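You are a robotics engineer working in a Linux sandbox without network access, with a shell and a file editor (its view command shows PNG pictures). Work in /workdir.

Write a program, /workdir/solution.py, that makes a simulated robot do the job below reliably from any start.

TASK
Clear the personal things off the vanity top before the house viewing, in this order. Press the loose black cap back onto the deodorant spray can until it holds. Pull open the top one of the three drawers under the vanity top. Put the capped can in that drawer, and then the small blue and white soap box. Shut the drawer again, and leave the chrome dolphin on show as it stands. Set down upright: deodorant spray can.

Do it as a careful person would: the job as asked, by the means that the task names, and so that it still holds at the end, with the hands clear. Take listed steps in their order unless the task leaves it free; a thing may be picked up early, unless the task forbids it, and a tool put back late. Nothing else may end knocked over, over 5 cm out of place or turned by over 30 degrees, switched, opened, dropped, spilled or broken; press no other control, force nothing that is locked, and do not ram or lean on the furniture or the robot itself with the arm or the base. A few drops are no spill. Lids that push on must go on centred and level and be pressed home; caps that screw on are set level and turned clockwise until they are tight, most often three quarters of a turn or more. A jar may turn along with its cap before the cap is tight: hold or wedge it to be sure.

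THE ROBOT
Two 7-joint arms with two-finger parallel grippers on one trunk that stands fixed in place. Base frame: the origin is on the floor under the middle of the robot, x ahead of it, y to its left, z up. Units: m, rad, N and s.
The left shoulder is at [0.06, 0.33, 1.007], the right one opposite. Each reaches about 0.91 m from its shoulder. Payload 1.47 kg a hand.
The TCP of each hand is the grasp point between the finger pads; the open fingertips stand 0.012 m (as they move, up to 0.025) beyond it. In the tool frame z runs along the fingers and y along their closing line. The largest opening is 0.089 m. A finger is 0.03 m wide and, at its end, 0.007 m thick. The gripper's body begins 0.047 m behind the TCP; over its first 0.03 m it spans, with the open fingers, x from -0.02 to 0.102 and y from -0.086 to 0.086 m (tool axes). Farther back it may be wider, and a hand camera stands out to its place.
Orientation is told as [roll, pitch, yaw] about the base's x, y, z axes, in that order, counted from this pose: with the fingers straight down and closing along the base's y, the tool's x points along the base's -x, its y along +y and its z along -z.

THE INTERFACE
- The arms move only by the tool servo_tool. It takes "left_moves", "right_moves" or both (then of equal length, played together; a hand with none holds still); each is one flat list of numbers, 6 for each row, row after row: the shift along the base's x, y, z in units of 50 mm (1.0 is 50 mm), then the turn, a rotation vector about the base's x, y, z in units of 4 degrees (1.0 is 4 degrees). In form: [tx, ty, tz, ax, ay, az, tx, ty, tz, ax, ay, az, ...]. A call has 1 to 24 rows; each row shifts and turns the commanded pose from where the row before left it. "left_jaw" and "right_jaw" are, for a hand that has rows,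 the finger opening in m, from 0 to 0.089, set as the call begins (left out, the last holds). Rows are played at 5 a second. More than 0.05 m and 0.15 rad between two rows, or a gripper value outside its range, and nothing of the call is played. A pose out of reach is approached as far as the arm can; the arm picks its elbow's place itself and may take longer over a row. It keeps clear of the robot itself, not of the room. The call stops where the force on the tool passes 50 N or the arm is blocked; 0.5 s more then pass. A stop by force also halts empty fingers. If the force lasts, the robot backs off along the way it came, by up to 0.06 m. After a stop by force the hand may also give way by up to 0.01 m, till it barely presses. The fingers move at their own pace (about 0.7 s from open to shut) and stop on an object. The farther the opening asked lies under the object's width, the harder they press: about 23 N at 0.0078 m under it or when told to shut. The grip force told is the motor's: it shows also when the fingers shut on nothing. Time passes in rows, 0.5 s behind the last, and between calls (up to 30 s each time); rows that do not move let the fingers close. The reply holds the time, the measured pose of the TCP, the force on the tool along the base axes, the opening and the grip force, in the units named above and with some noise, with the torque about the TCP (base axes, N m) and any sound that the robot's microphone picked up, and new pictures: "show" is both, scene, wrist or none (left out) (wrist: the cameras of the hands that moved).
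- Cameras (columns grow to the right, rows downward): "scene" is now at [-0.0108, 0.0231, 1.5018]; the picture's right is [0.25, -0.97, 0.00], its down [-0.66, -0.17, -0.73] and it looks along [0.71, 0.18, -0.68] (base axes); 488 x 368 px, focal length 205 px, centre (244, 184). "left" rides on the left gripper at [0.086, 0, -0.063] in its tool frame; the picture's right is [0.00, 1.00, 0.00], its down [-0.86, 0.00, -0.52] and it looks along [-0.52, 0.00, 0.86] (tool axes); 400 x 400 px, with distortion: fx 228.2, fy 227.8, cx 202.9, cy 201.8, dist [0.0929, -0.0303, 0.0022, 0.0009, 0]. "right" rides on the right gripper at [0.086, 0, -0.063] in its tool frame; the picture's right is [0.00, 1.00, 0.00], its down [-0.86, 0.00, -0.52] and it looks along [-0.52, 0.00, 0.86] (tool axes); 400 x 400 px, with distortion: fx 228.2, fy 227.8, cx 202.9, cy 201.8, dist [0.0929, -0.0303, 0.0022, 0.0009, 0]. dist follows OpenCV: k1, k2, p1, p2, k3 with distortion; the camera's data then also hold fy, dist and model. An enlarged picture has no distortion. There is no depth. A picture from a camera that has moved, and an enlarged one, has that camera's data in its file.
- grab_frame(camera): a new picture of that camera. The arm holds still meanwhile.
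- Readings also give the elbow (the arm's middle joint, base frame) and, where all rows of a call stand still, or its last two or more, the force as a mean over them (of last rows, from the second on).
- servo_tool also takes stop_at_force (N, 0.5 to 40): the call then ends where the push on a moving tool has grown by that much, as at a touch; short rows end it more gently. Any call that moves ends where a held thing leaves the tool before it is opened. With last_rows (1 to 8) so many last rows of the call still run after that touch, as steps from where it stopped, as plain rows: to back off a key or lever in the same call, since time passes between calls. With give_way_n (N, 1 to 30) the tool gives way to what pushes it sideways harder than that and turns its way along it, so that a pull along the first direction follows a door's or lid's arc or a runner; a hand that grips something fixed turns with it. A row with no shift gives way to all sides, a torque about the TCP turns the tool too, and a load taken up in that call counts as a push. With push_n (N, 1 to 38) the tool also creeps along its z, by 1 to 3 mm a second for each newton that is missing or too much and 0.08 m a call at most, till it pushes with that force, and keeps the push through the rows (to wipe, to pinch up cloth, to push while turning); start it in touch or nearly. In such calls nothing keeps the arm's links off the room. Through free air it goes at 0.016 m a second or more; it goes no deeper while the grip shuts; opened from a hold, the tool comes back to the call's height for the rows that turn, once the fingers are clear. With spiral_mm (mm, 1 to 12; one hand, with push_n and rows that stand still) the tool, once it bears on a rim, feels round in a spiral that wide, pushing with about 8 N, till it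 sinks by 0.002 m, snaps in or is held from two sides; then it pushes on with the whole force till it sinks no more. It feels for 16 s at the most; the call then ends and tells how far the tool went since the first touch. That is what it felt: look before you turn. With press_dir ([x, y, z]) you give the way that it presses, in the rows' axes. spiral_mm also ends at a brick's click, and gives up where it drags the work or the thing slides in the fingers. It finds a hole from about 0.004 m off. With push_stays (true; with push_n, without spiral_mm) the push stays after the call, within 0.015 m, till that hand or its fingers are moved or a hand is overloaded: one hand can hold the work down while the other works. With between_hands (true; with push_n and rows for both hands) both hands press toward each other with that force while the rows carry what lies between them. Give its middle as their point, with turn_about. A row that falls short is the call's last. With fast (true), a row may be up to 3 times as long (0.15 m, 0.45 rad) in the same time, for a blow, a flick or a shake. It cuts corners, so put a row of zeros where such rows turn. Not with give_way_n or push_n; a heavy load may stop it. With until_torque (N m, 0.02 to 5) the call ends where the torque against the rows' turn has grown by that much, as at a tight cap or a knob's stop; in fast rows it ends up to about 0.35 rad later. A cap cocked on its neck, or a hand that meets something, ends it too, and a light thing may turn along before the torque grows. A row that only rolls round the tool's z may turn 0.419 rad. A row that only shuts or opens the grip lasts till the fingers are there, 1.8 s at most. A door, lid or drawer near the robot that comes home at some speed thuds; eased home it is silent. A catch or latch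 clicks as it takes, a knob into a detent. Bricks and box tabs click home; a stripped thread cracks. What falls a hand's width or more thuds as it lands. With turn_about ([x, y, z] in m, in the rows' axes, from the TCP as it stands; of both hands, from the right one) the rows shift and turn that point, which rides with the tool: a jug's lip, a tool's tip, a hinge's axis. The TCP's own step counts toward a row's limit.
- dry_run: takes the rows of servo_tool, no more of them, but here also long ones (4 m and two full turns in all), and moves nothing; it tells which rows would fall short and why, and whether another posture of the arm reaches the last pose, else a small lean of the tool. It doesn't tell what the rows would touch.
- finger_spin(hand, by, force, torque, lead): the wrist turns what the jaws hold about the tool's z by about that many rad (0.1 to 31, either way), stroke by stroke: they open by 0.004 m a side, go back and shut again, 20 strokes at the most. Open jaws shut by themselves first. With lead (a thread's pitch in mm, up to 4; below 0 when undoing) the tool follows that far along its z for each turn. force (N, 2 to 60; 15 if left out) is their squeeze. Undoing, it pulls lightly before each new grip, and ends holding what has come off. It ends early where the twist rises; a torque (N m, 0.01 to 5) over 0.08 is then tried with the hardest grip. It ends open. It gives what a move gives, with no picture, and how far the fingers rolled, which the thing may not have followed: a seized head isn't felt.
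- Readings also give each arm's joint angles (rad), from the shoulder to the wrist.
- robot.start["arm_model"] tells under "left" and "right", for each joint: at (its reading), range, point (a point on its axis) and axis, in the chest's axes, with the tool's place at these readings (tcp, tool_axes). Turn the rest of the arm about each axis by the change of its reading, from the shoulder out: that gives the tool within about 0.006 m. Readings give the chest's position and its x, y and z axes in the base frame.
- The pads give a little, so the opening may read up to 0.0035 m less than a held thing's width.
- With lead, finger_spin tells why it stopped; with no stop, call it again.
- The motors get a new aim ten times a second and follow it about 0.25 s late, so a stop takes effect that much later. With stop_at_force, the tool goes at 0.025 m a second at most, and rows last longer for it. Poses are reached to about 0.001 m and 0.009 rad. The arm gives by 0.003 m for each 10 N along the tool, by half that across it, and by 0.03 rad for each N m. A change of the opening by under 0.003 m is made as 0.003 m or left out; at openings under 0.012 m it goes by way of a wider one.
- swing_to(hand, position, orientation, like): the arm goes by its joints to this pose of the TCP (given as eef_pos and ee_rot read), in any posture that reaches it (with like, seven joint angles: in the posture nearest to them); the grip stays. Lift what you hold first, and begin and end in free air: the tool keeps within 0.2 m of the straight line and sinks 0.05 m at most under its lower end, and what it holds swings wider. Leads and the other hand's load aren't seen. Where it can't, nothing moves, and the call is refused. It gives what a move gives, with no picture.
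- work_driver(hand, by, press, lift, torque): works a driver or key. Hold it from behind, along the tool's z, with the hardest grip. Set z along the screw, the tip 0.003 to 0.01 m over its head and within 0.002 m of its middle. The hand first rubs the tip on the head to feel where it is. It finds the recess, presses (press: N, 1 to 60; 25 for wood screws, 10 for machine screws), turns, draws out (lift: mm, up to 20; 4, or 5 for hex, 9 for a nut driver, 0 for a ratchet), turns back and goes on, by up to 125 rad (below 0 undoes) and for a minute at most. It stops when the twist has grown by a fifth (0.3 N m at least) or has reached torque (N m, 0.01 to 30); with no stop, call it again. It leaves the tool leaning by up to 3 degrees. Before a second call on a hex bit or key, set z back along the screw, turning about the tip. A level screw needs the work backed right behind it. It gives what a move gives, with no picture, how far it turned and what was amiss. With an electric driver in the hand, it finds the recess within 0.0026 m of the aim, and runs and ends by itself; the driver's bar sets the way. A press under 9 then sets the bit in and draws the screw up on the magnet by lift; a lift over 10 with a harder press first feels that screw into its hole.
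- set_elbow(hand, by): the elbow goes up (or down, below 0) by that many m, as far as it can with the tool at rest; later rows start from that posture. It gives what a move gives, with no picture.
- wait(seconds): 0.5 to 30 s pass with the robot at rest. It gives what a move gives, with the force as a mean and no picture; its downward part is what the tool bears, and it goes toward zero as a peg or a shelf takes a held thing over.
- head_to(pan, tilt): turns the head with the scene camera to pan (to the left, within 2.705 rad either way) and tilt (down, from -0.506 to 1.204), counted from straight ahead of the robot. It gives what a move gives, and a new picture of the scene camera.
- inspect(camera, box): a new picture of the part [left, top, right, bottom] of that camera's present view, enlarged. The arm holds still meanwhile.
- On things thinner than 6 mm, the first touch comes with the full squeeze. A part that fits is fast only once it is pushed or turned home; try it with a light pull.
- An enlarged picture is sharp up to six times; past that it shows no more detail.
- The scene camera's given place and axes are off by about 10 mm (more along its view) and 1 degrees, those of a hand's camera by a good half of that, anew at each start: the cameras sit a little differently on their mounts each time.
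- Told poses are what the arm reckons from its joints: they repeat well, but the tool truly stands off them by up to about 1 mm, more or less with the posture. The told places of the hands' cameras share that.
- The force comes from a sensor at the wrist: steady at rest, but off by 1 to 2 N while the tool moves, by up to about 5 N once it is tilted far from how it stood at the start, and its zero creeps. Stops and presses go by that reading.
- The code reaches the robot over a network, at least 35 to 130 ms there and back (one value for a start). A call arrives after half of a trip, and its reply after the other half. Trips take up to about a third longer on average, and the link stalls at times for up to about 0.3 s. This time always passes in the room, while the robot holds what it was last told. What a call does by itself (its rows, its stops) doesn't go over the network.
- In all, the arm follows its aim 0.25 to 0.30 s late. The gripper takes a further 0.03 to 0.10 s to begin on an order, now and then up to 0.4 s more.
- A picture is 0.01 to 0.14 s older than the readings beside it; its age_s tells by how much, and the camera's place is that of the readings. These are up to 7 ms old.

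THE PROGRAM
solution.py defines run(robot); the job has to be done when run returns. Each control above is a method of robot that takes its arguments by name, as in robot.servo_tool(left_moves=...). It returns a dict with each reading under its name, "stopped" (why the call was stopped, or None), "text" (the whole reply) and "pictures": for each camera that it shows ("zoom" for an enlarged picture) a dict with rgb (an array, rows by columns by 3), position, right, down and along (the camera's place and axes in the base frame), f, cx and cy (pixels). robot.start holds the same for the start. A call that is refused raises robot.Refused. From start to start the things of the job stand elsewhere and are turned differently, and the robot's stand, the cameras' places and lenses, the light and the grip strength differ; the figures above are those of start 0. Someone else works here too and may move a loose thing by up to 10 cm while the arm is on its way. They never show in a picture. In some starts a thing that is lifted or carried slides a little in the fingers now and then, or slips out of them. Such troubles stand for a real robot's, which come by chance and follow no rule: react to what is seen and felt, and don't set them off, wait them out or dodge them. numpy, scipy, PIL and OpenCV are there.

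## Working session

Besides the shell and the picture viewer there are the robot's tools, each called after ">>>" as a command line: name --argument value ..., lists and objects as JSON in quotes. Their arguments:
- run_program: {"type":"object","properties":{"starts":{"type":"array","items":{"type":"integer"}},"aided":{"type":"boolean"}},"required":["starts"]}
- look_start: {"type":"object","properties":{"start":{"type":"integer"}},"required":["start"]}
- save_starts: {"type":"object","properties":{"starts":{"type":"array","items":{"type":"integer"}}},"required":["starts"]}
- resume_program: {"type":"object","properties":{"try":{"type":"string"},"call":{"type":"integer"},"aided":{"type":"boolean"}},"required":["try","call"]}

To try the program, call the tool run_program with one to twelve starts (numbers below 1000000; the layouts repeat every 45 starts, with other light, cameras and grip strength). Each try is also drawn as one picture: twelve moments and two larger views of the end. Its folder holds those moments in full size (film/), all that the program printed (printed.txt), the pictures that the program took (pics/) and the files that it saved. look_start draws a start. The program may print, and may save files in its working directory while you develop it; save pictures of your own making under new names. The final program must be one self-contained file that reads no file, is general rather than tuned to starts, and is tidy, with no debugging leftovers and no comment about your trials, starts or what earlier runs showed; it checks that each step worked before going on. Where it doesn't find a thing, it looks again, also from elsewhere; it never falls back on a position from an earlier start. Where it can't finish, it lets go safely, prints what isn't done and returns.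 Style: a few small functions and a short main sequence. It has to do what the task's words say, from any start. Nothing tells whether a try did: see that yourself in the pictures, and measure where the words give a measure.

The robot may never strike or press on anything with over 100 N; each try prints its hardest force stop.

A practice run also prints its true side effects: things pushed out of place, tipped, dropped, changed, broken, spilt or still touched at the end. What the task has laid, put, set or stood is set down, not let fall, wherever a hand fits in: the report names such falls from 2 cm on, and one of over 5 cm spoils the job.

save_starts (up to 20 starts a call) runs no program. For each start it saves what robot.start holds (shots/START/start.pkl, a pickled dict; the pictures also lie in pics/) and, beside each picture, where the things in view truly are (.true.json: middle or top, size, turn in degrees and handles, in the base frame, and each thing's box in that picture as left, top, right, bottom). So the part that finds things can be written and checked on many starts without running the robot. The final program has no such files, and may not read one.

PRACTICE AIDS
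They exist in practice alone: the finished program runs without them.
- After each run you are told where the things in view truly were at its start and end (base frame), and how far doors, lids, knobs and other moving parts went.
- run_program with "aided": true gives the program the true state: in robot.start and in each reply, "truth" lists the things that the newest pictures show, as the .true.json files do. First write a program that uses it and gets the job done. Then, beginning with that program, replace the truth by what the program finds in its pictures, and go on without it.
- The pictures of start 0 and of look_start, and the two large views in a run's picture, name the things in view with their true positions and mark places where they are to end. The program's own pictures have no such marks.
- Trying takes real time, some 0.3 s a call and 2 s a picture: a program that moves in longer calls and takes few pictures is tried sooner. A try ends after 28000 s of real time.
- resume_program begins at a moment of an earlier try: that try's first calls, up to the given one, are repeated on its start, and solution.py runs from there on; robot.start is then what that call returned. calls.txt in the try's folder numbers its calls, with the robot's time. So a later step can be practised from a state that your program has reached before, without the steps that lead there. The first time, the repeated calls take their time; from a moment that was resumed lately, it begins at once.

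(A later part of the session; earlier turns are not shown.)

```bash
cd /workdir && cat src/e_body.py src/g_job.py
```

```text
# ---------------------------------------------------------------- moving

class Body:
    """The robot's controls, in terms of poses."""

    def __init__(self, robot):
        self.robot, self.state, self.heard = robot, dict(robot.start), ""
        self.arms = {hand: Arm(robot.start, hand) for hand in HANDS}

    def call(self, control, **arguments):
        reply = getattr(self.robot, control)(**arguments)
        self.state.update(reply)
        self.heard += reply.get("heard", "")
        return reply

    def pose(self, hand):
        pose = shift(*self.state[hand + "_eef_pos"])
        pose[:3, :3] = Rotation.from_euler("xyz", self.state[hand + "_ee_rot"]).as_matrix()
        return pose @ DOWN

    def joints(self, hand):
        return np.array(self.state[hand + "_joint angles"])

    def width(self, hand):
        return self.state[hand + "_grip_width"]

    def play(self, hand, rows, **options):
        """Play rows of [shift, rotation vector]; returns why they were stopped, or None."""
        rows = np.asarray(rows) / np.repeat([0.05, np.radians(4)], 3)
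        for first in range(0, len(rows), 24):
            options[hand + "_moves"] = rows[first:first + 24].ravel().tolist()
            if self.call("servo_tool", **options)["stopped"]:
                break
        return self.state["stopped"]

    def move(self, hand, goal, step=0.04, **options):
        """Go straight to the goal pose and settle there."""
        offset, rotation = difference(self.pose(hand), goal)
        count = int(1 + max(np.linalg.norm(offset) / step, np.linalg.norm(rotation) / (3 * step)))
        return self.play(hand, [np.r_[offset, rotation] / count] * count + [np.zeros(6)], **options)

    def grip(self, hand, jaw):
        self.play(hand, np.zeros((3, 6)), **{hand + "_jaw": jaw})
        return self.width(hand)

    def swing(self, hand, q):
        """Go to a posture by the joints, in steps short enough for the tool to stay near a line."""
        arm, first = self.arms[hand], self.joints(hand)
        steps = int(1 + np.abs(q - first)[:6].max() / 1.1)
        for like in np.linspace(first, q, steps + 1)[1:]:
            pose = arm.links(like[None])[1][0] @ DOWN
            self.call("swing_to", hand=hand, position=pose[:3, 3].tolist(), like=like.tolist(),
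                      orientation=Rotation.from_matrix(pose[:3, :3]).as_euler("xyz").tolist())




# ---------------------------------------------------------------- handling

Load = namedtuple("Load", "name hold")  # a held thing, and the tool's pose relative to it


class Hands:
    """Moves one hand at a time and remembers the way that it came, to back out along it."""

    def __init__(self, robot):
        self.body, self.room = Body(robot), Room()
        self.plan, self.eyes = Planner(self.body.arms, self.room), Eyes(self.body, self.room)
        self.hand, self.load, self.way_in, self.way_carried = "right", None, [], []

    def pose(self):
        return self.body.pose(self.hand)

    def move(self, goal, step=0.03, **options):
        """A straight move; returns why it was stopped, if it was."""
        stopped = self.body.move(self.hand, goal, step, **options)
        if self.load and (self.body.width(self.hand) < 0.02 or "left the tool" in (stopped or "")):
            name, self.load, self.way_in, self.way_carried = self.load.name, None, [], []
            raise Failed(f"the {name} slipped out of the fingers")
        return stopped

    def go(self, goal, step=0.03, slack=0.0, **options):
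        """A straight move that must arrive; it may end at a touch only within the slack of the goal."""
        (self.way_carried if self.load else self.way_in).append(self.pose())
        stopped = self.move(goal, step, **options)
        if not stopped and 0.0015 < gap(self.pose(), goal) < 0.02:
            stopped = self.move(goal, step, **options)
        if gap(self.pose(), goal) > (slack if stopped else 0.006):
            self.plan.snags[self.hand].append(self.body.joints(self.hand))
            raise Failed(stopped or "a move fell short")
        if stopped:
            self.move(self.pose() @ shift(z=-0.003))

    def lower(self, pose, above):
        """Sink from above the pose to the first touch; returns how far over the pose that came."""
        self.go(shift(z=above) @ pose, 0.01, stop_at_force=6)
        touched = self.move(shift(z=-0.01) @ pose, 0.003, stop_at_force=2.5)
        if touched and self.pose()[2, 3] > pose[2, 3] + 0.006:
            touched = self.move(shift(z=-0.01) @ pose, 0.003, stop_at_force=4)
        return self.pose()[2, 3] - pose[2, 3] if touched else np.inf

    def rise(self):
        self.way_in = []
        if self.pose()[2, 3] < FREE_Z - 0.01:
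            self.move(at_height(self.pose(), FREE_Z))

    def swing(self, hand, q):
        for posture in self.plan.route(hand, self.body.joints(hand), q) if self.room.vanity is not None else [q]:
            self.body.swing(hand, posture)

    def park(self, hand):
        if self.body.joints(hand)[0] > -1.6:
            self.swing(hand, np.r_[-1.9, FOLDED, self.body.joints(hand)[6]])

    def arrive(self, plan, jaw=OPEN):
        """Bring the plan's hand to its first pose, with the other arm out of the way."""
        if plan is None:
            raise Failed("no way to reach it was found")
        self.rise()
        self.hand = plan.hand
        self.park(HANDS[plan.hand == "left"])
        self.swing(plan.hand, plan.posture)
        self.body.grip(plan.hand, jaw)
        self.go(plan.poses["back"])

    def release(self, jaw):
        self.load, self.way_in, self.way_carried = None, [], []
        self.body.grip(self.hand, jaw)

    def back_out(self):
        """Put what is held back where it came from, and raise the hand the way that it went in."""
        way_in, load = self.way_in, self.load
        if load:
            pick, *way = self.way_carried
            for pose in way[::-1] + [shift(z=0.03) @ pick]:
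                self.move(pose, 0.02, stop_at_force=10)
            self.move(shift(z=-0.01) @ pick, 0.003, stop_at_force=4)
            self.room.note(load.name, pick @ np.linalg.inv(load.hold))
            self.release(JAW[load.name])
        for pose in way_in[::-1]:
            self.move(pose, 0.02)
        self.rise()

    def take(self, name, plan):
        """Close in on a thing, looking at it on the way, grip it and lift it."""
        hold = plan and np.linalg.inv(self.room.things[name]) @ plan.poses["pick"]
        self.arrive(plan)
        pick = self.eyes.track(self.hand, name) @ hold
        self.body.grip(self.hand, JAW[name])
        self.go(pick @ shift(z=-0.06), 0.02)
        self.go(self.eyes.track(self.hand, name) @ hold, 0.01, slack=0.005, stop_at_force=4)
        if gap(self.eyes.track(self.hand, name) @ hold, self.pose()) > 0.01:
            raise Failed(f"the {name} is not between the fingers")
        across = 2 * RADIUS if name in ROUND else np.abs(hold[:3, 1]) @ SIZES[name]
        if abs(self.body.grip(self.hand, 0.0) + 0.002 - across) > 0.007:
            self.body.grip(self.hand, JAW[name])
            raise Failed(f"the fingers did not close on the {name}")
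        self.load = Load(name, hold)
        del self.room.things[name]
        for pose in (shift(z=0.035) @ self.pose(), *plan.poses["way"][:-1]):
            if gap(pose, self.pose()) > 0.01:
                self.go(pose, 0.02)

    def set_on(self, plan, find_foot, above, slacks):
        """Carry the load over the point that find_foot gives and lower it until it stands there.

        A load that has slid down in the fingers touches early: each try allows one of the slacks for that.
        """
        name, hold = self.load
        for slack in slacks:
            self.go(plan.poses["way"][-1], 0.025)
            place = shift(*find_foot() - foot(name, plan.poses["place"] @ np.linalg.inv(hold))) @ plan.poses["place"]
            over = at_height(place, max(plan.poses["over"][2, 3], place[2, 3] + above))
            self.go(over, 0.02)
            if self.lower(place, above) < slack:
                return
            self.go(over, 0.02)
        raise Failed(f"the {name} did not come down where it should")

    def bring(self, name, plan):
        """Take a thing to the plan's goal and leave it there."""
        self.take(name, plan)
        goal = plan.poses["goal"]
        self.set_on(plan, lambda: (*foot(name, goal)[:2], FLOOR_Z if in_drawer(goal) else TOP_Z), 0.04, [0.036])
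        leave = self.pose() @ np.linalg.inv(plan.poses["place"]) @ plan.poses["leave"]
        self.release(JAW[name])
        self.room.note(name, goal)
        self.move(leave, 0.02)
        self.move(shift(z=0.1) @ leave, 0.015)
        self.rise()

    def press(self, force, by=(0, 0, 0)):
        """Bear down with this force, draw the hand along if asked to, and take the weight off again."""
        count = int(1 + np.linalg.norm(by) / 0.005)
        rows = [np.zeros(6)] * 9 + [np.r_[by, 0, 0, 0] / count] * count
        self.body.play(self.hand, rows, push_n=force, press_dir=[0, 0, -1])
        self.body.play(self.hand, [(0, 0, force * 0.00025, 0, 0, 0)])

    def bear_on(self, name, plan, force):
        """Lay the shut fingertips on top of a thing, press on it and draw it along as planned."""
        hold = plan and np.linalg.inv(self.room.things[name]) @ plan.poses["touch"]
        self.arrive(plan)
        touch = self.eyes.track(self.hand, name) @ hold
        self.body.grip(self.hand, 0.0)
        if self.lower(touch, 0.02) > 0.008:
            raise Failed(f"the fingers did not meet the {name}")
        self.press(force, difference(plan.poses["touch"], plan.poses["end"])[0])
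        self.move(shift(z=0.02) @ self.pose(), 0.02)
        self.move(plan.poses["leave"], 0.02)
        self.rise()

    def slide_drawer(self, target):
        """One stroke of the drawer toward the target; its last bit home goes by touch."""
        room, plan = self.room, self.plan.slide(target)
        self.arrive(plan, 0.06)
        self.go(plan.poses["grip"], 0.01, slack=0.012, stop_at_force=5)
        if not 0.012 < self.body.grip(self.hand, 0.0) < 0.036:
            self.body.grip(self.hand, 0.06)
            raise Failed("the fingers did not close on the drawer")
        first, stroke = self.pose(), room.pulled(plan.poses["grip"], plan.poses["end"])
        stroke = max(stroke, 0.012 - room.out)
        self.move(shift(*-stroke * room.vanity[:3, 0]) @ first, 0.01, give_way_n=5)
        if target == 0 and room.out + room.pulled(first, self.pose()) < 0.02:
            self.move(shift(*0.03 * room.vanity[:3, 0]) @ self.pose(), 0.0015, stop_at_force=6)
        room.slide_to(room.out + room.pulled(first, self.pose()))
        leave = self.pose() @ np.linalg.inv(plan.poses["end"]) @ plan.poses["leave"]
        self.release(0.06)
        self.move(leave, 0.02)
        self.rise()


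# ---------------------------------------------------------------- the job

class Job(Hands):
    """Each step looks first. It returns True once it sees its part done; else it does the next thing needed."""

    pressed_home = False

    def survey(self, *enough):
        """Look over the top, from other sides too, until the dolphin and one set of things have been found."""
        room = self.room
        for k, (y, swerve) in enumerate(((-0.13, 0.0), (0.0, -0.6), (-0.25, 0.6))):
            self.arrive(self.plan.view(apply(room.vanity, (0.25, y, 0.92)), 0.5, room.ahead() + swerve, 0.85))
            if k == 0:
                room.things = {name: pose for name, pose in room.things.items() if in_drawer(pose) or name == "dolphin"}
            self.eyes.survey_top(self.hand)
            missing = min((set(names) - set(room.things) for names in enough), key=len)
            if not missing and "dolphin" in room.things:
                break
        if missing:
            raise Failed("not found: " + ", ".join(missing))

    def look_in_drawer(self, names):
        """Look into the drawer, from another side too, for those of the things that aren't on the top."""
        room = self.room
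        names = [name for name in names if name not in room.things or in_drawer(room.things[name])]
        point = apply(room.drawer(), (0.03 + room.out / 2, 0, FLOOR_Z))
        for tilt in (0.35, 0.65):
            self.arrive(self.plan.view(point, 0.55, room.ahead(), tilt))
            for name in names:
                room.things.pop(name, None)
            self.eyes.survey_drawer(self.hand, names)
            names = [name for name in names if name not in room.things]
            if not names:
                return

    def look_at_drawers(self):
        self.arrive(self.plan.view(self.room.knob()[:3, 3], 0.4, self.room.ahead(), 0.75))

    def bring_near(self, name, direct=None):
        """Set a thing down at a handier place on the top, unless the direct plan is as good; or draw it along."""
        pose = self.room.things[name]
        if name == "cap" and lying(pose):
            ends = [heading(way * pose[:3, 2]) for way in (1, -1)]
            self.arrive(cheapest(self.plan.view(middle(name, pose), 0.3, end, 0.95) for end in ends))
            self.eyes.examine(self.hand, name, pose, [name])
        for stance in next_stances(name, self.room.things[name]):
            plan = self.plan.set_aside(name, stance)
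            if direct and not (plan and plan.cost < direct.cost and gap(plan.poses["goal"], pose) > 0.03):
                return self.bring(name, direct)
            if plan and (name != "soap box" or plan.cost < 4):
                return self.bring(name, plan)
        if height(name, pose) > 0.1:
            raise Failed(f"the {name} is out of reach")
        self.bear_on(name, self.plan.drag(name, *strokes(self.room, name, self.body.arms)), 7)

    def find_drawers(self):
        for hand in HANDS:
            self.eyes.look(hand)
            self.park(hand)
        self.eyes.spot_vanity()
        self.look_at_drawers()
        self.eyes.measure_vanity(self.hand)
        return True

    def cap_can(self):
        self.survey(("can", "cap"), ("capped can",))
        things = self.room.things
        if "capped can" in things and self.pressed_home:
            return True
        self.pressed_home = False
        if "capped can" in things:
            self.bear_on("capped can", self.plan.drag("capped can", np.zeros((1, 3)), np.zeros(1)), 30)
            self.pressed_home = True
            return False
        for name in ("can", "cap"):
            if not upright(things[name]):
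                return self.bring_near(name)
        plan = self.plan.carry("cap", things["can"] @ shift(z=CAP_SEAT) @ TURNS, np.zeros(len(TURNS)), "can")
        if plan is None:
            return self.bring_near("can")
        self.take("cap", plan)
        self.body.heard = ""
        self.set_on(plan, lambda: apply(self.eyes.track(self.hand, "can", self.load), (0, 0, CAP_SEAT)), 0.05,
                    [0.006, 0.022])
        self.press(17)
        self.pressed_home = "snap" in self.body.heard
        self.release(JAW["cap"])
        self.room.note("capped can", things["can"])
        self.move(self.pose() @ shift(z=-0.07), 0.02)

    def open_drawer(self):
        if self.room.out > self.room.travel() - 0.012:
            return True
        self.slide_drawer(self.room.travel())

    def stow(self, *names):
        self.look_in_drawer(names)
        for name in names:
            pose = self.room.things.get(name)
            if pose is None or not in_drawer(pose):
                self.survey((name,))
            elif name == "soap box" or upright(pose):
                continue
            plan = self.plan.carry(name, *drawer_spots(self.room, name))
            if plan and (plan.cost < 5 or name in ROUND and upright(self.room.things[name])):
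                return self.bring(name, plan)
            return self.bring_near(name, plan)
        return True

    def shut_drawer(self):
        if self.room.out < 0.01:
            self.look_at_drawers()
            self.eyes.measure_drawer(self.hand)
            if self.room.out < 0.01:
                return True
        self.slide_drawer(0.0)

    def attempt(self, step, *arguments):
        """Repeat a step until it is done; after any trouble the hand first backs out."""
        troubles = []
        for _ in range(16):
            try:
                if step(*arguments):
                    return
            except (Failed, self.body.robot.Refused) as trouble:
                troubles.append(str(trouble))
                with suppress(Failed):
                    self.back_out()
                self.rise()
                if len(troubles) == 6:
                    break
        raise Failed(troubles[-1] if troubles else "it did not take")


def run(robot):
    job = Job(robot)
    steps = [("find the drawers", job.find_drawers),
             ("cap the can", job.cap_can),
             ("open the drawer", job.open_drawer),
             ("put the can in", job.stow, "capped can"),
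             ("put the soap box in", job.stow, "capped can", "soap box"),
             ("shut the drawer", job.shut_drawer)]
    for done, (_, *step) in enumerate(steps):
        try:
            job.attempt(*step)
        except Failed as trouble:
            print(f"Not done ({trouble}):", ", ".join(what for what, *_ in steps[done:]))
            break
    job.rise()
```

```bash
cd /workdir && cat src/f_see.py src/f_find.py
```

```text
# ---------------------------------------------------------------- pictures

TCP_IN_CAMERA = shift(0, 0.041, 0.099)
Edges = namedtuple("Edges", "points along faces")  # samples, the stretch each stands for, the normals beside it


def blur(image, sigma):
    return cv2.GaussianBlur(image, (0, 0), sigma)


def sample(image, pixels):
    return map_coordinates(image, [pixels[..., 1] - 0.5, pixels[..., 0] - 0.5], order=1, mode="nearest")


def moved(step):
    """A hand camera's step from its told place: a shift, and a turn about the point between the fingers."""
    return shift(*step[:3]) @ TCP_IN_CAMERA @ turn(*step[3:]) @ np.linalg.inv(TCP_IN_CAMERA)


class View:
    """An undistorted picture with its camera's pose (x right, y down, z ahead)."""

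    def __init__(self, picture, mount=np.eye(4)):
        self.pose = shift(*picture["position"])
        self.pose[:3, :3] = np.transpose([picture["right"], picture["down"], picture["along"]])
        self.pose = self.pose @ mount
        self.f, self.centre = picture["f"], np.array([picture["cx"], picture["cy"]])
        self.rgb = blur(picture["rgb"].astype(np.float32), 0.8)
        self.gray, self.size = self.rgb.mean(2), np.array(self.rgb.shape[1::-1])
        self.clear = np.ones_like(self.gray)

    def shrunk(self, point, scale):
        """A copy with at most this many pixels per metre at the point."""
        small, factor = copy(self), min(scale / self.scale(point), 1.0)
        small.rgb, small.gray, small.clear = (
            cv2.resize(image, None, fx=factor, fy=factor, interpolation=cv2.INTER_AREA)
            for image in (self.rgb, self.gray, self.clear))
        small.f, small.centre, small.size = self.f * factor, self.centre * factor, self.size * factor
        return small

    def seen_after(self, step, pose):
        """Where a pose would seem to be if the camera were moved by this step."""
        return self.pose @ np.linalg.inv(self.pose @ moved(step)) @ pose

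    def project(self, points):
        local = (points - self.pose[:3, 3]) @ self.pose[:3, :3]
        return local[..., :2] / np.maximum(local[..., 2:], 1e-3) * self.f + self.centre

    def scale(self, point):
        """Pixels per metre at a point."""
        return self.f / max((point - self.pose[:3, 3]) @ self.pose[:3, 2], 1e-3)

    def frames(self, pixels):
        return ((pixels > 2) & (pixels < self.size - 2)).all(-1)

    def shows(self, pixels):
        return self.frames(pixels) & (sample(self.clear, pixels) > 0.9)

    def hide(self, centres, radii):
        """Leave out of account what these spheres cover."""
        for centre, radius in zip(centres, radii):
            if self.scale(centre) * radius < 0.5 * self.f:
                cv2.circle(self.clear, self.project(centre).astype(int).tolist(),
                           int(self.scale(centre) * radius * 1.1) + 2, 0, -1)

    def hide_thing(self, name, pose):
        x, y, z = SIZES[name]
        rim = TURNS[:, :3, 0] * RADIUS if name in ROUND else grid((-x / 2, x / 2), (-y / 2, y / 2), [0])
        pixels = self.project(apply(pose, np.vstack([rim - (0, 0, 0.002), rim + (0, 0, z)]) * (1.12, 1.12, 1)))
        cv2.fillConvexPoly(self.clear, cv2.convexHull(pixels.clip(-9999, 9999).astype(np.int32)), 0)

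    def outline(self, edges, poses):
        """Pixels and normals of the edges at the pose(s), and their lengths where they face the camera."""
        turned = np.swapaxes(poses[..., :3, :3], -1, -2)
        points = edges.points @ turned + poses[..., None, :3, 3]
        pixels = self.project(points)
        along = self.project(points + edges.along @ turned) - pixels
        sight = (self.pose[:3, 3] - points) @ poses[..., :3, :3]
        facing = ((sight[..., None, :] * edges.faces).sum(-1) >= 0).any(-1)
        return pixels, unit(along[..., ::-1] * (1, -1)), np.linalg.norm(along, axis=-1) * facing

    def step(self, pixels, normals):
        """How much the colour changes across the pixels."""
        change = [sample(plane, pixels + normals) - sample(plane, pixels - normals) for plane in self.rgb.T.swapaxes(1, 2)]
        return np.sqrt(np.mean(np.square(change), 0))

    def rise(self, pixels, normals):
        return sample(self.gray, pixels + 0.7 * normals) - sample(self.gray, pixels - 0.7 * normals)

    def groove(self, pixels, normals):
        sides = sample(self.gray, pixels + 2.5 * normals), sample(self.gray, pixels - 2.5 * normals)
        return np.minimum(*sides) - sample(self.gray, pixels)


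def segment(first, last, count, faces=((0, 0, 0), (0, 0, 0))):
    first, last = np.array(first, float), np.array(last, float)
    return Edges(first + (last - first) * (np.arange(count)[:, None] + 0.5) / count,
                 np.tile((last - first) / count, (count, 1)), np.tile(np.array(faces, float), (count, 1, 1)))


def joined(parts):
    return Edges(*map(np.concatenate, zip(*parts)))


def finger_edges():
    """The outline of the fully open fingers in the tool frame."""
    lines = [((0.01479, 0.0497, 0.01099), (0.01479, 0.047, 0.01099), 4),
             ((0.01, 0.0444, 0.01232), (-0.01, 0.0444, 0.01232), 10),
             ((-0.01585, 0.0444, 0.007), (-0.01585, 0.0444, -0.02), 10),
             ((0.01479, 0.05116, -0.005), (0.01479, 0.05116, 0.009), 10)]
    return joined([segment(b, a, count) for a, b, count in lines] +
                  [segment(np.multiply(a, (1, -1, 1)), np.multiply(b, (1, -1, 1)), count) for a, b, count in lines])


def fit(view, edges, pose_of, spread, reaches, response, least=3.0):
    """Small steps, expected within `spread`, that lay the edges at pose_of(steps) on those in the picture.

    Also returns each sample's miss in pixels (infinite without an edge) and its length in view.
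    """
    steps = np.zeros(len(spread))
    for reach in reaches:
        pixels, normals, lengths = view.outline(edges, pose_of(steps))
        lengths = lengths * view.shows(pixels)
        offsets = np.linspace(-reach, reach, 41)
        strength = response(pixels[:, None] + offsets[:, None] * normals[:, None], normals[:, None])
        best = (strength * (1 - 0.5 * (offsets / reach) ** 2)).argmax(1)[:, None]
        peak = np.take_along_axis(strength, best, 1)
        crest = np.maximum(strength - 0.6 * peak, 1e-9) * (np.abs(offsets - offsets[best]) < 2)
        targets = pixels + normals * (crest @ offsets / crest.sum(1))[:, None]
        weights = np.sqrt(lengths / (lengths.mean() + 1e-9)) * np.clip(peak[:, 0] / least - 1, 0, 1)

        def misses(trial):
            return ((view.project(apply(pose_of(trial), edges.points)) - targets) * normals).sum(1)

        def costs(trial):
            scaled = misses(trial) * weights * 6 / reach
            return np.r_[np.sign(scaled) * np.sqrt(np.log1p(scaled ** 2)), trial / spread]

        steps = least_squares(costs, steps, x_scale=spread, max_nfev=20).x
    return steps, np.where(peak[:, 0] > least, np.abs(misses(steps)), np.inf), lengths


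def measure_mount(view, tool):
    """How the hand's camera truly sits on its mount, from the open fingers in its picture; and a weight."""
    edges, smooth = finger_edges(), blur(np.log(view.gray + 15), 1.5)
    slips = grid(*[np.arange(-34, 35, 2)] * 2)[:, None]
    guesses = []
    for depth in np.arange(-0.018, 0.0181, 0.003):
        pixels, normals, _ = view.outline(edges, view.seen_after([0, 0, depth, 0, 0, 0], tool))
        outside, inside = (sample(smooth, pixels + slips + side * normals) for side in (3, -3))
        contrast = (outside - inside).mean(1)
        slip = slips[contrast.argmax(), 0] * (TCP_IN_CAMERA[2, 3] - depth) / view.f
        guesses.append((contrast.max(), *-slip, depth, 0, 0, 0))
    guess = np.array(max(guesses)[1:])
    step, misses, _ = fit(view, edges, lambda step: view.seen_after(guess + step, tool),
                          np.repeat([0.008, 0.007], 3), (6, 3, 2), view.rise)
    return guess + step, np.full(6, max(np.minimum(misses, 2).mean(), 0.08) ** -4)


def fit_level(view, edges, guess, shift_by, turn_by, response, reaches, least):
    """The guessed pose, slid and turned on its level to fit the picture, and the share of edges that match."""
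    def pose_of(step):
        return shift(*guess[:3, 3] + (*step[:2], 0)) @ turn(z=step[2]) @ shift(*-guess[:3, 3]) @ guess

    step, misses, lengths = fit(view, edges, pose_of, np.array([shift_by, shift_by, turn_by]), reaches, response, least)
    return pose_of(step), (misses < max(reaches[-1] / 2, 1.5)) @ lengths / (lengths.sum() + 1e-9)


# ---------------------------------------------------------------- finding the vanity

GAPS = joined([segment((0.021, y, 0.2), (0.021, y, 0.76), 28) for y in (0.215, -0.215)] +
              [segment((0.021, -0.2, z), (0.021, 0.2, z), 20) for z in (0.571, 0.375)])


def golden(view, size):
    """How much yellower than their surroundings spots of this many pixels are."""
    red, green, blue = np.moveaxis(view.rgb + 10, 2, 0)
    yellow = blur(np.log((red + green) / 2 / blue), size / 5)
    return cv2.morphologyEx(yellow, cv2.MORPH_TOPHAT, np.ones((int(2 * size) | 1,) * 2))


def find_vanity(view, places, headings):
    """The vanity's pose, from three brass knobs over one of the places and the gaps round the drawers."""
    size = 0.03 * view.scale(places.mean(0) + (0, 0, KNOB_Z[1]))
    gold = blur(cv2.dilate(golden(view, size), np.ones((int(size / 2) | 1,) * 2)), 1)
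    pixels = view.project(places[:, None] + np.outer(KNOB_Z, (0, 0, 1)))
    knobs = np.cbrt((sample(gold, pixels) * view.shows(pixels)).prod(1))
    near = np.arange(-0.012, 0.013, 0.004)
    poses = spread_over(places[knobs.argmax()] + grid(near, near, [0]), spins(headings))
    pixels, normals, _ = view.outline(GAPS, poses)
    guess = poses[np.sqrt(np.clip(view.groove(pixels, normals), 0, 20) * view.shows(pixels)).sum(1).argmax()]
    pose, match = fit_level(view, GAPS, guess, 0.02, 0.05, view.groove, (4, 2), 2.0)
    return pose if knobs.max() > 0.12 and match > 0.45 else None


def square_up(view, vanity):
    """The vanity's pose and the turn of the hand's camera that together fit the gaps best."""
    def pose_of(step):
        return view.seen_after(np.r_[0, 0, 0, step[3:]], vanity @ shift(*step[:2]) @ turn(z=step[2]))

    step, _, _ = fit(view, GAPS, pose_of, np.r_[0.02, 0.02, 0.05, [0.012] * 3], (3, 2, 1.5), view.groove, 2.0)
    return vanity @ shift(*step[:2]) @ turn(z=step[2]), np.r_[0, 0, 0, step[3:]]


# ---------------------------------------------------------------- finding things

FLOOR_CELLS = grid(np.arange(0.072, 0.37, 0.004), np.linspace(-0.156, 0.156, 79), [FLOOR_Z + 0.007]).reshape(-1, 79, 3)
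DOLPHIN_BODY = [(0.015, 0, 0.01), (-0.02, 0, 0.012), (-0.055, 0, 0.03), (-0.04, 0, 0.06),
                (0.0, 0, 0.115), (0.03, 0, 0.115), (0.055, 0, 0.117)]


def ring(radius, z, end):
    """A rim: it shows where its side faces the camera, or its end does (upper 1, lower -1, none 0)."""
    out, along = TURNS[:, :3, 0], TURNS[:, :3, 1]
    faces = np.stack([out, np.tile((0, 0, end), (len(out), 1)) if end else out], 1)
    return Edges(radius * out + (0, 0, z), radius * along * np.pi / 12, faces)


def box_edges(half):
    parts = []
    for a, b, along in (np.roll(np.eye(3), k, 0) for k in range(3)):
        for i, j in grid((-1, 1), (-1, 1)):
            middle, run = (i * a + j * b) * half + (0, 0, SOAP[2] / 2), along * (half - 0.005)
            parts.append(segment(middle - run, middle + run, int(along @ half / 0.005), (i * a, j * b)))
    return parts


def shape(name, distance_from_axis):
    """A thing's edges in its own frame; a round one as they show from the side of its x axis."""
    if name == "soap box":
        stripe = segment((-0.04, -0.003, SOAP[2]), (0.04, -0.003, SOAP[2]), 10, [(0, 0, 1)] * 2)
        return joined(box_edges(SOAP / 2 - (0.0015, 0.001, 0.001)) + [stripe])
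    if name == "dolphin":
        base = ring(1, 0.003, 1)
        return Edges(base.points * (0.048, 0.031, 1) - (0.006, 0, 0), base.along * (0.048, 0.031, 1), base.faces)
    top = 0.112 if name == "can" else SIZES[name][2] - 0.0025
    x, y = 0.023 * turn(z=np.arccos(RADIUS / max(distance_from_axis, RADIUS)))[:2, 0]
    parts = [segment((x, side, 0.002), (x, side, top), int(top / 0.007)) for side in (y, -y)]
    if name == "can":
        parts += [ring(0.0233, top, 0), ring(0.013, 0.142, 1), ring(0.0085, 0.148, 1)]
    else:
        parts += [ring(0.0217, top, 1)] * 2
    return joined(parts + [ring(0.0233, 0.001, -1)])


def face_camera(view, name, poses):
    """The poses, those of a round thing spun toward the camera, and the thing's edges."""
    eyes = np.einsum("ni,nij->nj", view.pose[:3, 3] - poses[:, :3, 3], poses[:, :3, :3])
    edges = shape(name, np.median(np.hypot(eyes[:, 0], eyes[:, 1])))
    return poses @ spins(heading(eyes.T)) if name in ROUND else poses, edges


def stances(name):
    """The ways in which a thing can rest: upright first, then tipped."""
    turns = spins(np.arange(40) * np.pi / 20)
    if name == "dolphin":
        return [TURNS]
    if name in ROUND:
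        return [np.eye(4)[None], turns @ resting(name, turn(y=np.pi / 2))]
    return [turns] + [turns[:20] @ resting(name, tip) for tip in (turn(x=np.pi), turn(x=np.pi / 2), turn(y=np.pi / 2))]


class Clues:
    """Coarse maps of a picture: which way its edges run, and where it is dark or blue against the ground."""

    def __init__(self, view, point):
        self.view = view = view.shrunk(point, 600)
        colour = np.percentile(view.rgb[view.clear >= view.clear.max()], 60, 0)
        tone = np.log((view.rgb + 10) / (colour + 10))
        dy, dx = np.gradient(tone, axis=(0, 1))
        xx, yy, xy = (blur((a * b).mean(2), 0.8) for a, b in ((dx, dx), (dy, dy), (dx, dy)))
        self.cos, self.sin = (part / (xx + yy + 0.03 ** 2) for part in (xx - yy, 2 * xy))
        self.busy = blur((xx + yy) / (xx + yy + 0.04 ** 2), 4)
        self.shade = view.gray / colour.mean()
        self.dark = blur(np.clip((0.7 - self.shade) / 0.2, 0, 1), 2)
        self.blue = blur(np.clip((tone[..., 2] - tone[..., 0] - 0.2) / 0.4, 0, 1), 2)

    def at(self, image, poses, points):
        """The map's values at points of a thing at each pose; middling where they are out of sight."""
        pixels = self.view.project(apply(poses, points))
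        return np.where(self.view.shows(pixels), sample(image, pixels), 0.3)

    def colours(self, name, poses):
        """How well the colours fit a thing at each pose, from 0 to 1."""
        if name == "soap box" and upright(poses[0]):
            band, white = (self.at(self.blue, poses, grid((-0.03, -0.01, 0.032), [y], [SOAP[2]])).mean(1) for y in (-0.016, 0.023))
            return np.clip((band - white) / 0.6, 0, 1)
        if name == "soap box":
            blue = self.at(self.blue, poses, grid((-0.03, 0, 0.03), (-0.02, 0, 0.02), (0.005, 0.03)))
            return 0.7 * np.clip(blue.mean(1) / 0.08, 0, 1)
        if name == "dolphin":
            return np.clip(self.at(self.busy, poses, DOLPHIN_BODY).mean(1) / 0.6, 0, 1) ** 2
        top = SIZES[name][2]
        black = self.at(self.dark, poses, [(0, 0, top - 0.008)])[:, 0]
        if name == "cap":
            return black
        label = np.clip(self.at(self.busy, poses, grid([0], [0], (0.03, 0.06, 0.09))).max(1) / 0.3, 0, 1)
        return black if name == "capped can" else label * (1 - 0.3 * black)

    def outlines(self, name, poses):
        """How well the picture's edges follow the thing's at each pose, from 0 to 1."""
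        poses, edges = face_camera(self.view, name, poses)
        pixels, normals, lengths = self.view.outline(edges, poses)
        x, y = np.moveaxis(normals, -1, 0)
        follow = sample(self.cos, pixels) * (x * x - y * y) + sample(self.sin, pixels) * 2 * x * y
        shown = lengths * self.view.shows(pixels)
        return (follow * shown).sum(1) / np.maximum(shown.sum(1), 0.7 * lengths.sum(1))

    def in_sight(self, name, pose):
        """The best score that a thing could get at the pose, for all that the picture shows of it."""
        poses, edges = face_camera(self.view, name, pose[None])
        pixels, _, lengths = self.view.outline(edges, poses[0])
        marks = apply(pose, [(0, 0, SIZES[name][2] / 2), (0, 0, SIZES[name][2] - 0.008)])
        share = self.view.shows(pixels) @ lengths / lengths.sum()
        return min(share / 0.7, 1) * self.view.shows(self.view.project(marks)).all()

    def fittest(self, name, poses):
        colours = self.colours(name, poses)
        keep = np.argsort(-colours)[:40000]
        parts = np.array_split(poses[keep], len(keep) // 2000 + 1)
        scores = colours[keep] * np.concatenate([self.outlines(name, part) for part in parts])
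        return scores.max(), poses[keep[scores.argmax()]]

    def best(self, name, places, stance):
        """The score and the pose of the best match for a thing in one stance at one of the places."""
        places = places[self.view.frames(self.view.project(places + middle(name, stance[0])))]
        if len(places):
            rough = self.colours(name, spread_over(places, stance[::3])).reshape(len(places), -1).max(1)
            places = places[(rough > 0.4 * rough.max()) & (rough > 0.1)]
        if not len(places):
            return 0.0, np.eye(4)
        _, pose = self.fittest(name, spread_over(places, stance))
        turns = spins(np.arange(-0.08, 0.09, 0.02) if len(stance) > 1 else [0]) @ resting(name, pose)
        return self.fittest(name, spread_over(around(foot(name, pose), 0.003, 0.001), turns))


def refine(view, name, pose):
    """The pose of a resting thing, fitted to the picture's edges."""
    spun, edges = face_camera(view, name, pose[None])
    view = view.shrunk(pose[:3, 3], 1500)
    reach = 0.005 * view.scale(pose[:3, 3])
    fitted, _ = fit_level(view, edges, spun[0], 0.005, 1e-4 if name in ROUND and not lying(pose) else 0.1,
                              view.step, (reach + 1, reach / 2 + 1, reach / 4 + 1), 6.0)
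    return fitted @ np.linalg.inv(spun[0]) @ pose


def which_way_up(view, pose):
    """The cap's pose, turned end for end if the end that shows says so: the hollow one is much darker."""
    closed = (view.pose[:3, 3] - middle("cap", pose)) @ pose[:3, 2] > 0
    end = ring(0.015, CAP_H * closed, 0).points
    hollow = np.median(sample(view.gray, view.project(apply(pose, end)))) < 0.17 * np.percentile(view.gray, 60)
    return pose @ shift(z=CAP_H) @ turn(y=np.pi) if hollow == closed else pose


def find_clutter(view, drawer, solids):
    """The cells of the drawer's floor that are in plain sight, and those of them that something lies on."""
    cells = apply(drawer, FLOOR_CELLS.reshape(-1, 3))
    pixels = view.project(cells)
    rays = cells + np.linspace(0.03, 0.5, 40)[:, None, None] * (view.pose[:3, 3] - cells)
    seen = view.shows(pixels) & np.all([distance(rays, body).min(0) > 0.006 for body in solids], 0)
    floor = sample(np.log(blur(view.gray, 1) + 10), pixels).reshape(FLOOR_CELLS.shape[:2])
    marked = np.abs(floor - cv2.medianBlur(floor, 5)) + np.hypot(*np.gradient(floor)) > 0.08
    marked = cv2.erode(cv2.morphologyEx(marked.astype(np.uint8), cv2.MORPH_CLOSE, np.ones((3, 3))), np.ones((3, 3)))
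    return seen.reshape(floor.shape), marked > 0


def clutter_solids(marked):
    """Low boxes, in the drawer's frame, that cover the marked cells of its floor; narrow ones are lower."""
    count, labels = cv2.connectedComponents(marked.astype(np.uint8))
    boxes = []
    for cells in (FLOOR_CELLS[labels == k] for k in range(1, count) if (labels == k).sum() > 25):
        frame = turn(z=heading(np.linalg.eigh(np.cov(cells.T))[1][:, -1]))
        cells = np.array(sorted((cells @ frame[:3, :3]).tolist()))
        for part in np.array_split(cells, int(1 + np.ptp(cells[:, 0]) / 0.045)):
            (x0, y0, _), (x1, y1, _) = part.min(0) - 0.003, part.max(0) + 0.003
            boxes.append(solid(frame, ((x0, x1), (y0, y1), (FLOOR_Z, FLOOR_Z + min(0.6 * (y1 - y0), 0.025)))))
    return boxes
```

```bash
cd /workdir && cat src/f_eyes.py devtail.py drop_tail.py tjob.py tly.py t9.py ed.py
```

```text
# ---------------------------------------------------------------- looking

SURE = {"cap": 0.55, "can": 0.56, "capped can": 0.56, "soap box": 0.38, "dolphin": 0.2}  # least score of a match


def best_match(maps, names, places, strictness):
    """The name and pose of whichever thing shows best at one of the places; the pose is None if none does."""
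    found = [(*clues.best(name, places, stance), name)
             for clues in maps for name in names for stance in stances(name)]
    score, pose, name = max(found, key=lambda match: match[0])
    return name, pose if score > strictness * SURE[name] else None


class Eyes:
    """Takes pictures and enters what they show into the room."""

    def __init__(self, body, room):
        self.body, self.room = body, room
        self.lenses = {hand: View(body.state["pictures"][hand]) for hand in HANDS}
        self.tools = {hand: body.pose(hand) for hand in HANDS}
        self.mounts = {hand: [] for hand in HANDS}
        self.marked = np.zeros(FLOOR_CELLS.shape[:2], bool)

    def mount(self, hand):
        steps, weights = zip(*self.mounts[hand])
        return np.average(steps, 0, weights)

    def look(self, hand, points=None):
        """A hand camera's whole view, or the part of it that holds the points, enlarged."""
        lens, tool = self.lenses[hand], self.body.pose(hand)
        box = np.r_[0, 0, lens.size]
        if points is not None:
            pixels = lens.project(apply(self.tools[hand] @ np.linalg.inv(tool), points))
            half = np.clip(np.ptp(pixels, axis=0).max() / 2, 34, lens.size.min() / 2)
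            centre = np.clip((pixels.min(0) + pixels.max(0)) / 2, half, lens.size - half)
            box = np.r_[centre - half, centre + half]
        picture = self.body.call("inspect", camera=hand, box=box.round().astype(int).tolist())["pictures"]["zoom"]
        if points is None and (self.body.width(hand) > OPEN - 0.001 or not self.mounts[hand]):
            self.mounts[hand].append(measure_mount(View(picture), tool))
        view, spheres = View(picture, moved(self.mount(hand))), hand_spheres(self.body.width(hand))
        view.hide(apply(tool, spheres[:, :3]), spheres[:, 3])
        return view

    def spot_vanity(self):
        """Find the vanity roughly with the head's camera."""
        places = grid(np.arange(0.2, 1.0, 0.005), np.arange(-0.8, 0.8, 0.005), [0])
        for pan, tilt in ((-0.22, 0.8), (0.3, 0.85), (-0.7, 0.85), (0.0, 1.0)):
            view = View(self.body.call("head_to", pan=pan, tilt=tilt)["pictures"]["scene"])
            self.room.vanity = find_vanity(view, places, np.arange(-1.3, 1.3, 0.03))
            if self.room.vanity is not None:
                return
        raise Failed("the drawers were not found")

    def measure_vanity(self, hand):
        room, view = self.room, self.look(hand)
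        pose = find_vanity(view, around(room.vanity[:3, 3], 0.08, 0.003), room.ahead() + np.arange(-0.15, 0.15, 0.015))
        if pose is None:
            raise Failed("the drawers were not made out from close by")
        room.vanity, trim = square_up(view, pose)
        self.mounts[hand].append((self.mount(hand) + trim, np.array([0, 0, 0, 1e5, 1e5, 0])))

    def measure_drawer(self, hand):
        """Read off its knob how far out the nearly shut drawer is."""
        view, knob, outs = self.look(hand), self.room.vanity @ shift(z=KNOB_Z[0]), np.arange(-0.02, 0.1, 0.001)
        gold = golden(view, 0.03 * view.scale(knob[:3, 3]))
        self.room.slide_to(outs[sample(gold, view.project(apply(knob, np.outer(outs, (-1, 0, 0))))).argmax()])

    def examine(self, hand, name, pose, names):
        """Look closely where a thing seems to be; note which of the names it is and how it rests."""
        view = self.look(hand, middle(name, pose) + grid(*[(-1, 1)] * 3) * (max(SIZES[name]) / 2 + 0.015))
        for other in set(self.room.things) - set(names) - {"dolphin"} if name == "dolphin" else ():
            view.hide_thing(other, self.room.things[other])
        name, pose = best_match([Clues(view, pose[:3, 3])], names, around(foot(name, pose), 0.018, 0.003), 1)
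        if pose is not None:
            pose = refine(view, name, pose)
            self.room.note(name, which_way_up(view, pose) if name == "cap" else pose)

    def search(self, hand, maps, places, kinds):
        """Pick out one kind of thing after another, leaving aside what the earlier ones cover."""
        for names in kinds:
            name, pose = best_match(maps, names, places, 0.75)
            if pose is not None:
                self.examine(hand, name, pose, names)
            for name in set(names) & set(self.room.things):
                for clues in maps:
                    clues.view.hide_thing(name, self.room.things[name])

    def survey_top(self, hand):
        vanity, things = self.room.vanity, self.room.things
        halves = [apply(vanity, grid((0, 0.42), ys, (TOP_Z, TOP_Z + 0.04))) for ys in ((-0.58, -0.08), (-0.18, 0.29))]
        maps = [Clues(self.look(hand, corners), corners.mean(0)) for corners in halves]
        places = apply(vanity, grid(np.arange(0.012, 0.425, 0.004), np.arange(-0.58, 0.28, 0.004), [TOP_Z]))
        stowed = {name for name, pose in things.items() if in_drawer(pose)}
        self.search(hand, maps, places, [names for names in (("can", "capped can"), ("soap box",)) if not stowed & set(names)])
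        self.search(hand, maps, places, [("dolphin",)] if "capped can" in things else [("cap",), ("dolphin",)])

    def survey_drawer(self, hand, names):
        """Find the named things in the drawer, and whatever else lies on its floor."""
        room, drawer = self.room, self.room.drawer()
        view = self.look(hand, apply(drawer, grid((0.03, room.out + 0.03), (-0.21, 0.21), (FLOOR_Z, 0.78))))
        places = apply(drawer, grid(np.arange(0.07, 0.37, 0.004), np.arange(-0.16, 0.161, 0.004), [FLOOR_Z]))
        self.search(hand, [Clues(view, places.mean(0))], places, [(name,) for name in names])
        room.brushes = []
        seen, marked = find_clutter(view, drawer, room.solids())
        self.marked = np.where(seen, marked, self.marked)
        room.brushes = clutter_solids(self.marked)

    def track(self, hand, name, load=None):
        """The pose of a thing that the hand is close to; where it can be seen, it must be about where it was."""
        view, old = self.look(hand), self.room.things[name]
        if load:
            view.hide_thing(load.name, self.body.pose(hand) @ np.linalg.inv(load.hold))
        clues = Clues(view, middle(name, old))
        if clues.in_sight(name, old) < 0.6:
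            return old
        turns = spins([0] if name in ROUND and not lying(old) else np.arange(-0.45, 0.5, 0.09))
        score, pose = clues.best(name, around(foot(name, old), 0.045, 0.003), turns @ resting(name, old))
        if score > 0.75 * SURE[name] * clues.in_sight(name, old):
            pose = refine(view, name, pose)
            slip = np.linalg.norm(foot(name, pose) - foot(name, old))
            if slip < 0.02 and np.linalg.norm(difference(old, pose)[1]) < 0.2:
                self.room.note(name, pose)
                return pose
        raise Failed(f"the {name} is no longer where it was")

# ======== development only ========
import pickle,sys,traceback,time
LOG=[];NOTE=[];JOB=[]
def note(*a): NOTE.append(f"{JOB[0].body.state['t']:.0f} "+' '.join(str(x) for x in a))
def wrap(cls,name,after):
    f=getattr(cls,name) if cls else globals()[name]
    def g(*a,**k):
        r=f(*a,**k);after(r,*a,**k);return r
    setattr(cls,name,g) if cls else globals().__setitem__(name,g)
wrap(Hands,'__init__',lambda r,s,robot:JOB.append(s))
def _call(r,s,control,**a):
    if control in('inspect','head_to'):
        J=JOB[0];cam=a.get('camera','scene');fr=sys._getframe(2);st=[]
        while fr and len(st)<3:
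            if fr.f_code.co_name not in('g','look','<listcomp>','<lambda>'): st.append(fr.f_code.co_name+(' '+str(fr.f_locals['name']) if 'name' in fr.f_locals and not st else ''))
            fr=fr.f_back
        M=J.eyes.mounts.get(cam)
        LOG.append(dict(name=st[0],cam=cam,pic=r['pictures'].get('zoom') or r['pictures'][cam],state={k:v for k,v in s.state.items() if k not in('pictures','text','truth','arm_model')},truth=r.get('truth'),
          vanity=J.room.vanity,out=J.room.out,things=dict(J.room.things),load=J.load and tuple(J.load),brushes=[tuple(b) for b in J.room.brushes],
          mount=moved(J.eyes.mount(cam)) if M else np.eye(4)))
    if r.get('stopped') and 'as much as was asked' not in r['stopped']: note('STOP',r['stopped'][:150]);print(' STOP',s.state['t'],r['stopped'][:120])
    if r.get('heard'): note('heard',r['heard'])
    for k in r:
        if 'reach' in k or 'short' in k: note('REACH',k,r[k])
    if control=='servo_tool' and 'push_n' in a: note('push',a['push_n'],[np.round(r[h+'_force'],1) for h in HANDS if h+'_moves' in a])
wrap(Body,'call',_call)
def _best(r,s,name,places,stance): LOG[-1].setdefault('scores',[]).append((name,round(float(r[0]),2),r[1]))
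wrap(Clues,'best',_best)
def _note(r,s,name,pose):
    V=np.linalg.inv(s.vanity)@pose;e=''
    for t in (LOG[-1]['truth'] or []):
        if t['name']=={'cap':'lid','can':'deodorant can','capped can':'deodorant can','dolphin':'chrome dolphin'}.get(name,name): e=f"err {((middle(name,pose)-t['centre'])[:2]*1e3).round()} tilt {t['tilt']}"
    note(f'#{len(LOG)-1}',LOG[-1]['name'],'->',name,foot(name,V).round(3),V[2,2].round(1),max([x[1] for x in LOG[-1].get('scores',[]) if x[0]==name] or [0]),e)
wrap(Room,'note',_note)
wrap(Room,'slide_to',lambda r,s,out: note('out',round(out,4)) if sys._getframe(2).f_code.co_name!='slide_with' else 0)
wrap(Hands,'lower',lambda r,s,pose,above:note('lower',round(r,4),((s.pose()-pose)[:3,3]*1e3).round(1)))
for n in('carry','drag','slide'):
    wrap(Planner,n,lambda r,s,*a,n=n:note(n,a[0],r and (r.hand,round(float(r.cost),1),[round(float(lean(r.poses[k])),2) for k in('pick','place','touch','hook','grip') if k in r.poses])))
_init=Failed.__init__
def _failed(s,*a):
    _init(s,*a);note('FAILED',*a);print(' trouble',JOB[0].body.state['t'],f'#{len(LOG)-1}',str(a[0])[:100])
Failed.__init__=_failed
_run=run
def run(robot):
    t=time.time()
    try: _run(robot)
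    except Exception: traceback.print_exc(file=sys.stdout)
    print(' t',JOB[0].body.state['t'],'pics',len(LOG),f'real {time.time()-t:.0f}')
    pickle.dump(LOG,open('log.pkl','wb'));open('notes.txt','w').write('\n'.join(NOTE)+'\n')

DROPS=WHAT;_play=Body.play;_rng=None;_left=[None]
def play(s,hand,rows,**o):
    global _rng
    J=JOB[0];_rng=_rng or np.random.default_rng(int(abs(s.robot.start['left_eef_pos'][0])*1e4)+SEED)
    if J.load and DROPS and J.load.name==DROPS[0] and 'push_n' not in o:
        if _left[0] is None: _left[0]=_rng.uniform(*{'cap':(.05,.4),'capped can':(.2,.5),'soap box':(.05,.5)}[DROPS[0]])
        rows=np.array(rows);cum=np.cumsum(np.linalg.norm(rows[:,:3],axis=1))
        if cum[-1]>_left[0]:
            k=int(np.argmax(cum>_left[0]));_left[0]=None;DROPS.pop(0)
            if k: _play(s,hand,rows[:k],**o)
            _play(s,hand,np.vstack([rows[k:k+3],np.zeros((2,6))]),**{hand+'_jaw':.075});print(' dropped',J.load.name,(np.linalg.inv(J.room.vanity)@s.pose(hand))[:3,3].round(2))
            s.state['stopped']='the held thing left the tool';return s.state['stopped']
        _left[0]-=cum[-1]
    return _play(s,hand,rows,**o)
Body.play=play
import sys,time,types
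from dev import *
from truthroom import *
def desc(p,k='pick'):
    if p is None: return 'NONE'
    return f"{p.hand[0]} c{p.cost:.1f} t{lean(p.poses[k]):+.1f}"
def brush(x,y,a=0): return [solid(shift(x,y)@turn(z=a),((u,v),(-w,w),(FLOOR_Z,FLOOR_Z+min(1.2*w,.025)))) for u,v,w in((-.09,-.03,.011),(-.03,.03,.014),(.03,.09,.022))]
class Sim(Job):
    def __init__(s,k):
        S,T=load(k);room=s.room=Room();d=T['vanity top drawer'];s.out=f'{k:2d}'
        room.vanity=shift(*d['handles'][0][:2])@turn(z=heading(-np.array(d['axis'])))
        room.things['cap']=room.vanity@shift(.148,-.21,TOP_Z)
        room.things['can']=shift(*T['deodorant can']['centre'][:2],TOP_Z)
        room.things['soap box']=shift(*T['soap box']['centre'][:2],TOP_Z)@turn(z=np.radians(T['soap box']['yaw']))
        D=json.load(open('dolphins.json')) if os.path.exists('dolphins.json') else {}
        room.things['dolphin']=room.vanity@shift(*D.get(str(k),(.243,-.45)),TOP_Z)
        room.brushes=brush(.204,-.042)+brush(.293,-.126)
        s.body=types.SimpleNamespace(arms={h:Arm(S,h) for h in HANDS},robot=types.SimpleNamespace(Refused=KeyError),heard='');s.plan=Planner(s.body.arms,room)
        s.eyes=types.SimpleNamespace(examine=lambda *a:0,measure_drawer=lambda *a:0);s.hand='right';s.pose=lambda:np.eye(4)
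    def survey(s,*a):pass
    look_in_drawer=look_at_drawers=rise=back_out=arrive=release=move=survey
    def where(s,n,p): return str(foot(n,np.linalg.inv(s.room.drawer() if in_drawer(p) else s.room.vanity)@p).round(3).tolist()).replace(' ','')
    def take(s,n,p):
        if not p: s.out+=' | take NONE';raise Failed('x')
        s.out+=f' | {n} '+desc(p)
    def set_on(s,*a):pass
    def press(s,*a): s.body.heard='snap'
    def bring(s,n,p):
        s.take(n,p);s.room.things[n]=g=p.poses['goal'];s.out+=f"{lean(p.poses['place']):+.1f} {'IN' if in_drawer(g) else 'top'}{'-lying' if lying(g) else ''}"+s.where(n,g)
    def bear_on(s,n,p,f):
        if not p: s.out+=' | drag NONE';raise Failed('x')
        pose=s.room.things[n];o=(p.poses['end']-p.poses['touch'])[:3,3]
        if n in ROUND and lying(pose): o=o-rolled(pose,o)/2
        s.room.things[n]=shift(*o)@pose;s.out+=' | drag '+desc(p,'touch')+s.where(n,pose)+'>'+s.where(n,s.room.things[n])
    def slide_drawer(s,tr):
        room=s.room;p=s.plan.slide(tr)
        if not p: s.out+=' slide NONE';raise Failed('x')
        room.slide_to(room.out-room.pulled(p.poses['end'],p.poses['grip']));s.out+=f" {p.hand[0]}{'K' if p.poses['grip'][2,3]<.7 else 'R'}{room.out:.2f}"
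    def do(s,*steps):
        for st in steps:
            for _ in range(8):
                try:
                    if getattr(s,st[0])(*st[1:]): break
                except Failed as e: s.out+=' FAIL '+str(e);return False
            else: s.out+=' LOOP';return False
        return True
ALL=[('cap_can',),('open_drawer',),('stow','capped can'),('stow','capped can','soap box'),('shut_drawer',)]
if __name__=='__main__':
  for k in [int(a) for a in sys.argv[1:]] or range(45):
    t=time.time();s=Sim(k);s.do(*ALL);print(s.out,f'{time.time()-t:.0f}s',flush=True)
from tplan import *
# true-ish brushes (drawer frame): segments with radius
def sample_pose(rng,room,n='capped can'):
    obs=[solid(room.drawer(),r) for r in DRAWER[1:4]]+[solid(room.drawer(),((.385,.4),(-.2,.2),(.5,.7)))]+room.loose((n,))
    def gapof(p): return min(distance(apply(p,grid([0],[0],np.linspace(.02,.146,12))),b).min() for b in obs)-.023
    while 1:
        a=rng.uniform(0,6.283);f=np.array([rng.uniform(.1,.25),rng.uniform(-.14,.1)])
        c=f+rng.uniform(.03,.11)*np.array([np.cos(a),np.sin(a)])
        p=room.drawer()@shift(*c,FLOOR_Z)@turn(z=a)@resting(n,turn(y=np.pi/2))
        if abs(c[1])>.16 or c[0]<.07 or gapof(p)<0: continue
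        if rng.random()<.7:
            d=rng.choice([-1,1])*p[:3,1]*.002
            while gapof(shift(*d)@p)>0: p=shift(*d)@p
        return p
if __name__=='__main__':
  for s in map(int,sys.argv[1:]):
    rng=np.random.default_rng(s);room,P=mk(s);n='capped can'
    del room.things['cap'],room.things['can'];room.slide_to(room.travel());room.brushes=brush(.204,-.042)+brush(.293,-.126)
    for k in range(12):
        room.things[n]=p=sample_pose(rng,room);V=np.linalg.inv(room.drawer())@p;t=time.time()
        o=''
        for _ in range(8):
            a=P.carry(n,*drawer_spots(room,n))
            if a: o+=' OK '+desc(a)+desc(a,'place')[-5:];break
            o+=nearer(P,n)
            if 'stuck' in o: break
        print(s,k,middle(n,V)[:2].round(3),round(np.degrees(heading(V[:3,2]))),o,f'{time.time()-t:.0f}s',flush=True)
from tjob import *
s=Sim(3);room=s.room;n='capped can'
L=dict(logs(22,[48]))[48];l=L[30]
room.vanity=l['vanity'];room.out=l['out'];room.things=dict(l['things']);room.brushes=[Solid(*b) for b in l['brushes']]
pose=room.things[n];print(s.where(n,pose))
for dx in(0,-.01,-.02):
 P=shift(dx)@pose
 for jaw in(.062,.056):
  for depth in(-.012,-.016,-.008):
   o=''
   for roll in np.radians([0,5,10,15,20,25,30]):
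    holds=np.array([aim((0,0,z),0,t,r)@shift(z=depth) for z in .083+np.array([-.05,0,.03,.055]) for t in np.arange(.6,2.5,.15) for r in(0,np.pi)])
    picks=np.concatenate([P@turn(z=np.pi*k+sg*roll)@holds for k in(0,1) for sg in(1,-1)])
    sp=hand_spheres(jaw);c=apply(picks,sp[:,:3])
    sd=np.min([(distance(c,b)-sp[:,3]).min(1) for b in room.solids((n,))],0)
    o+=f' {sd.max()*1e3:5.1f}'
   print(dx,jaw,depth,o)
def sub(f,a,b):
    f='/workdir/src/'+f+'.py';s=open(f).read(); assert s.count(a)==1,(f,a,s.count(a)); open(f,'w').write(s.replace(a,b))
def between(f,a,b,new):
    f='/workdir/src/'+f+'.py';s=open(f).read(); i=s.index(a); j=s.index(b,i) if b else len(s); open(f,'w').write(s[:i]+new+s[j:])
```

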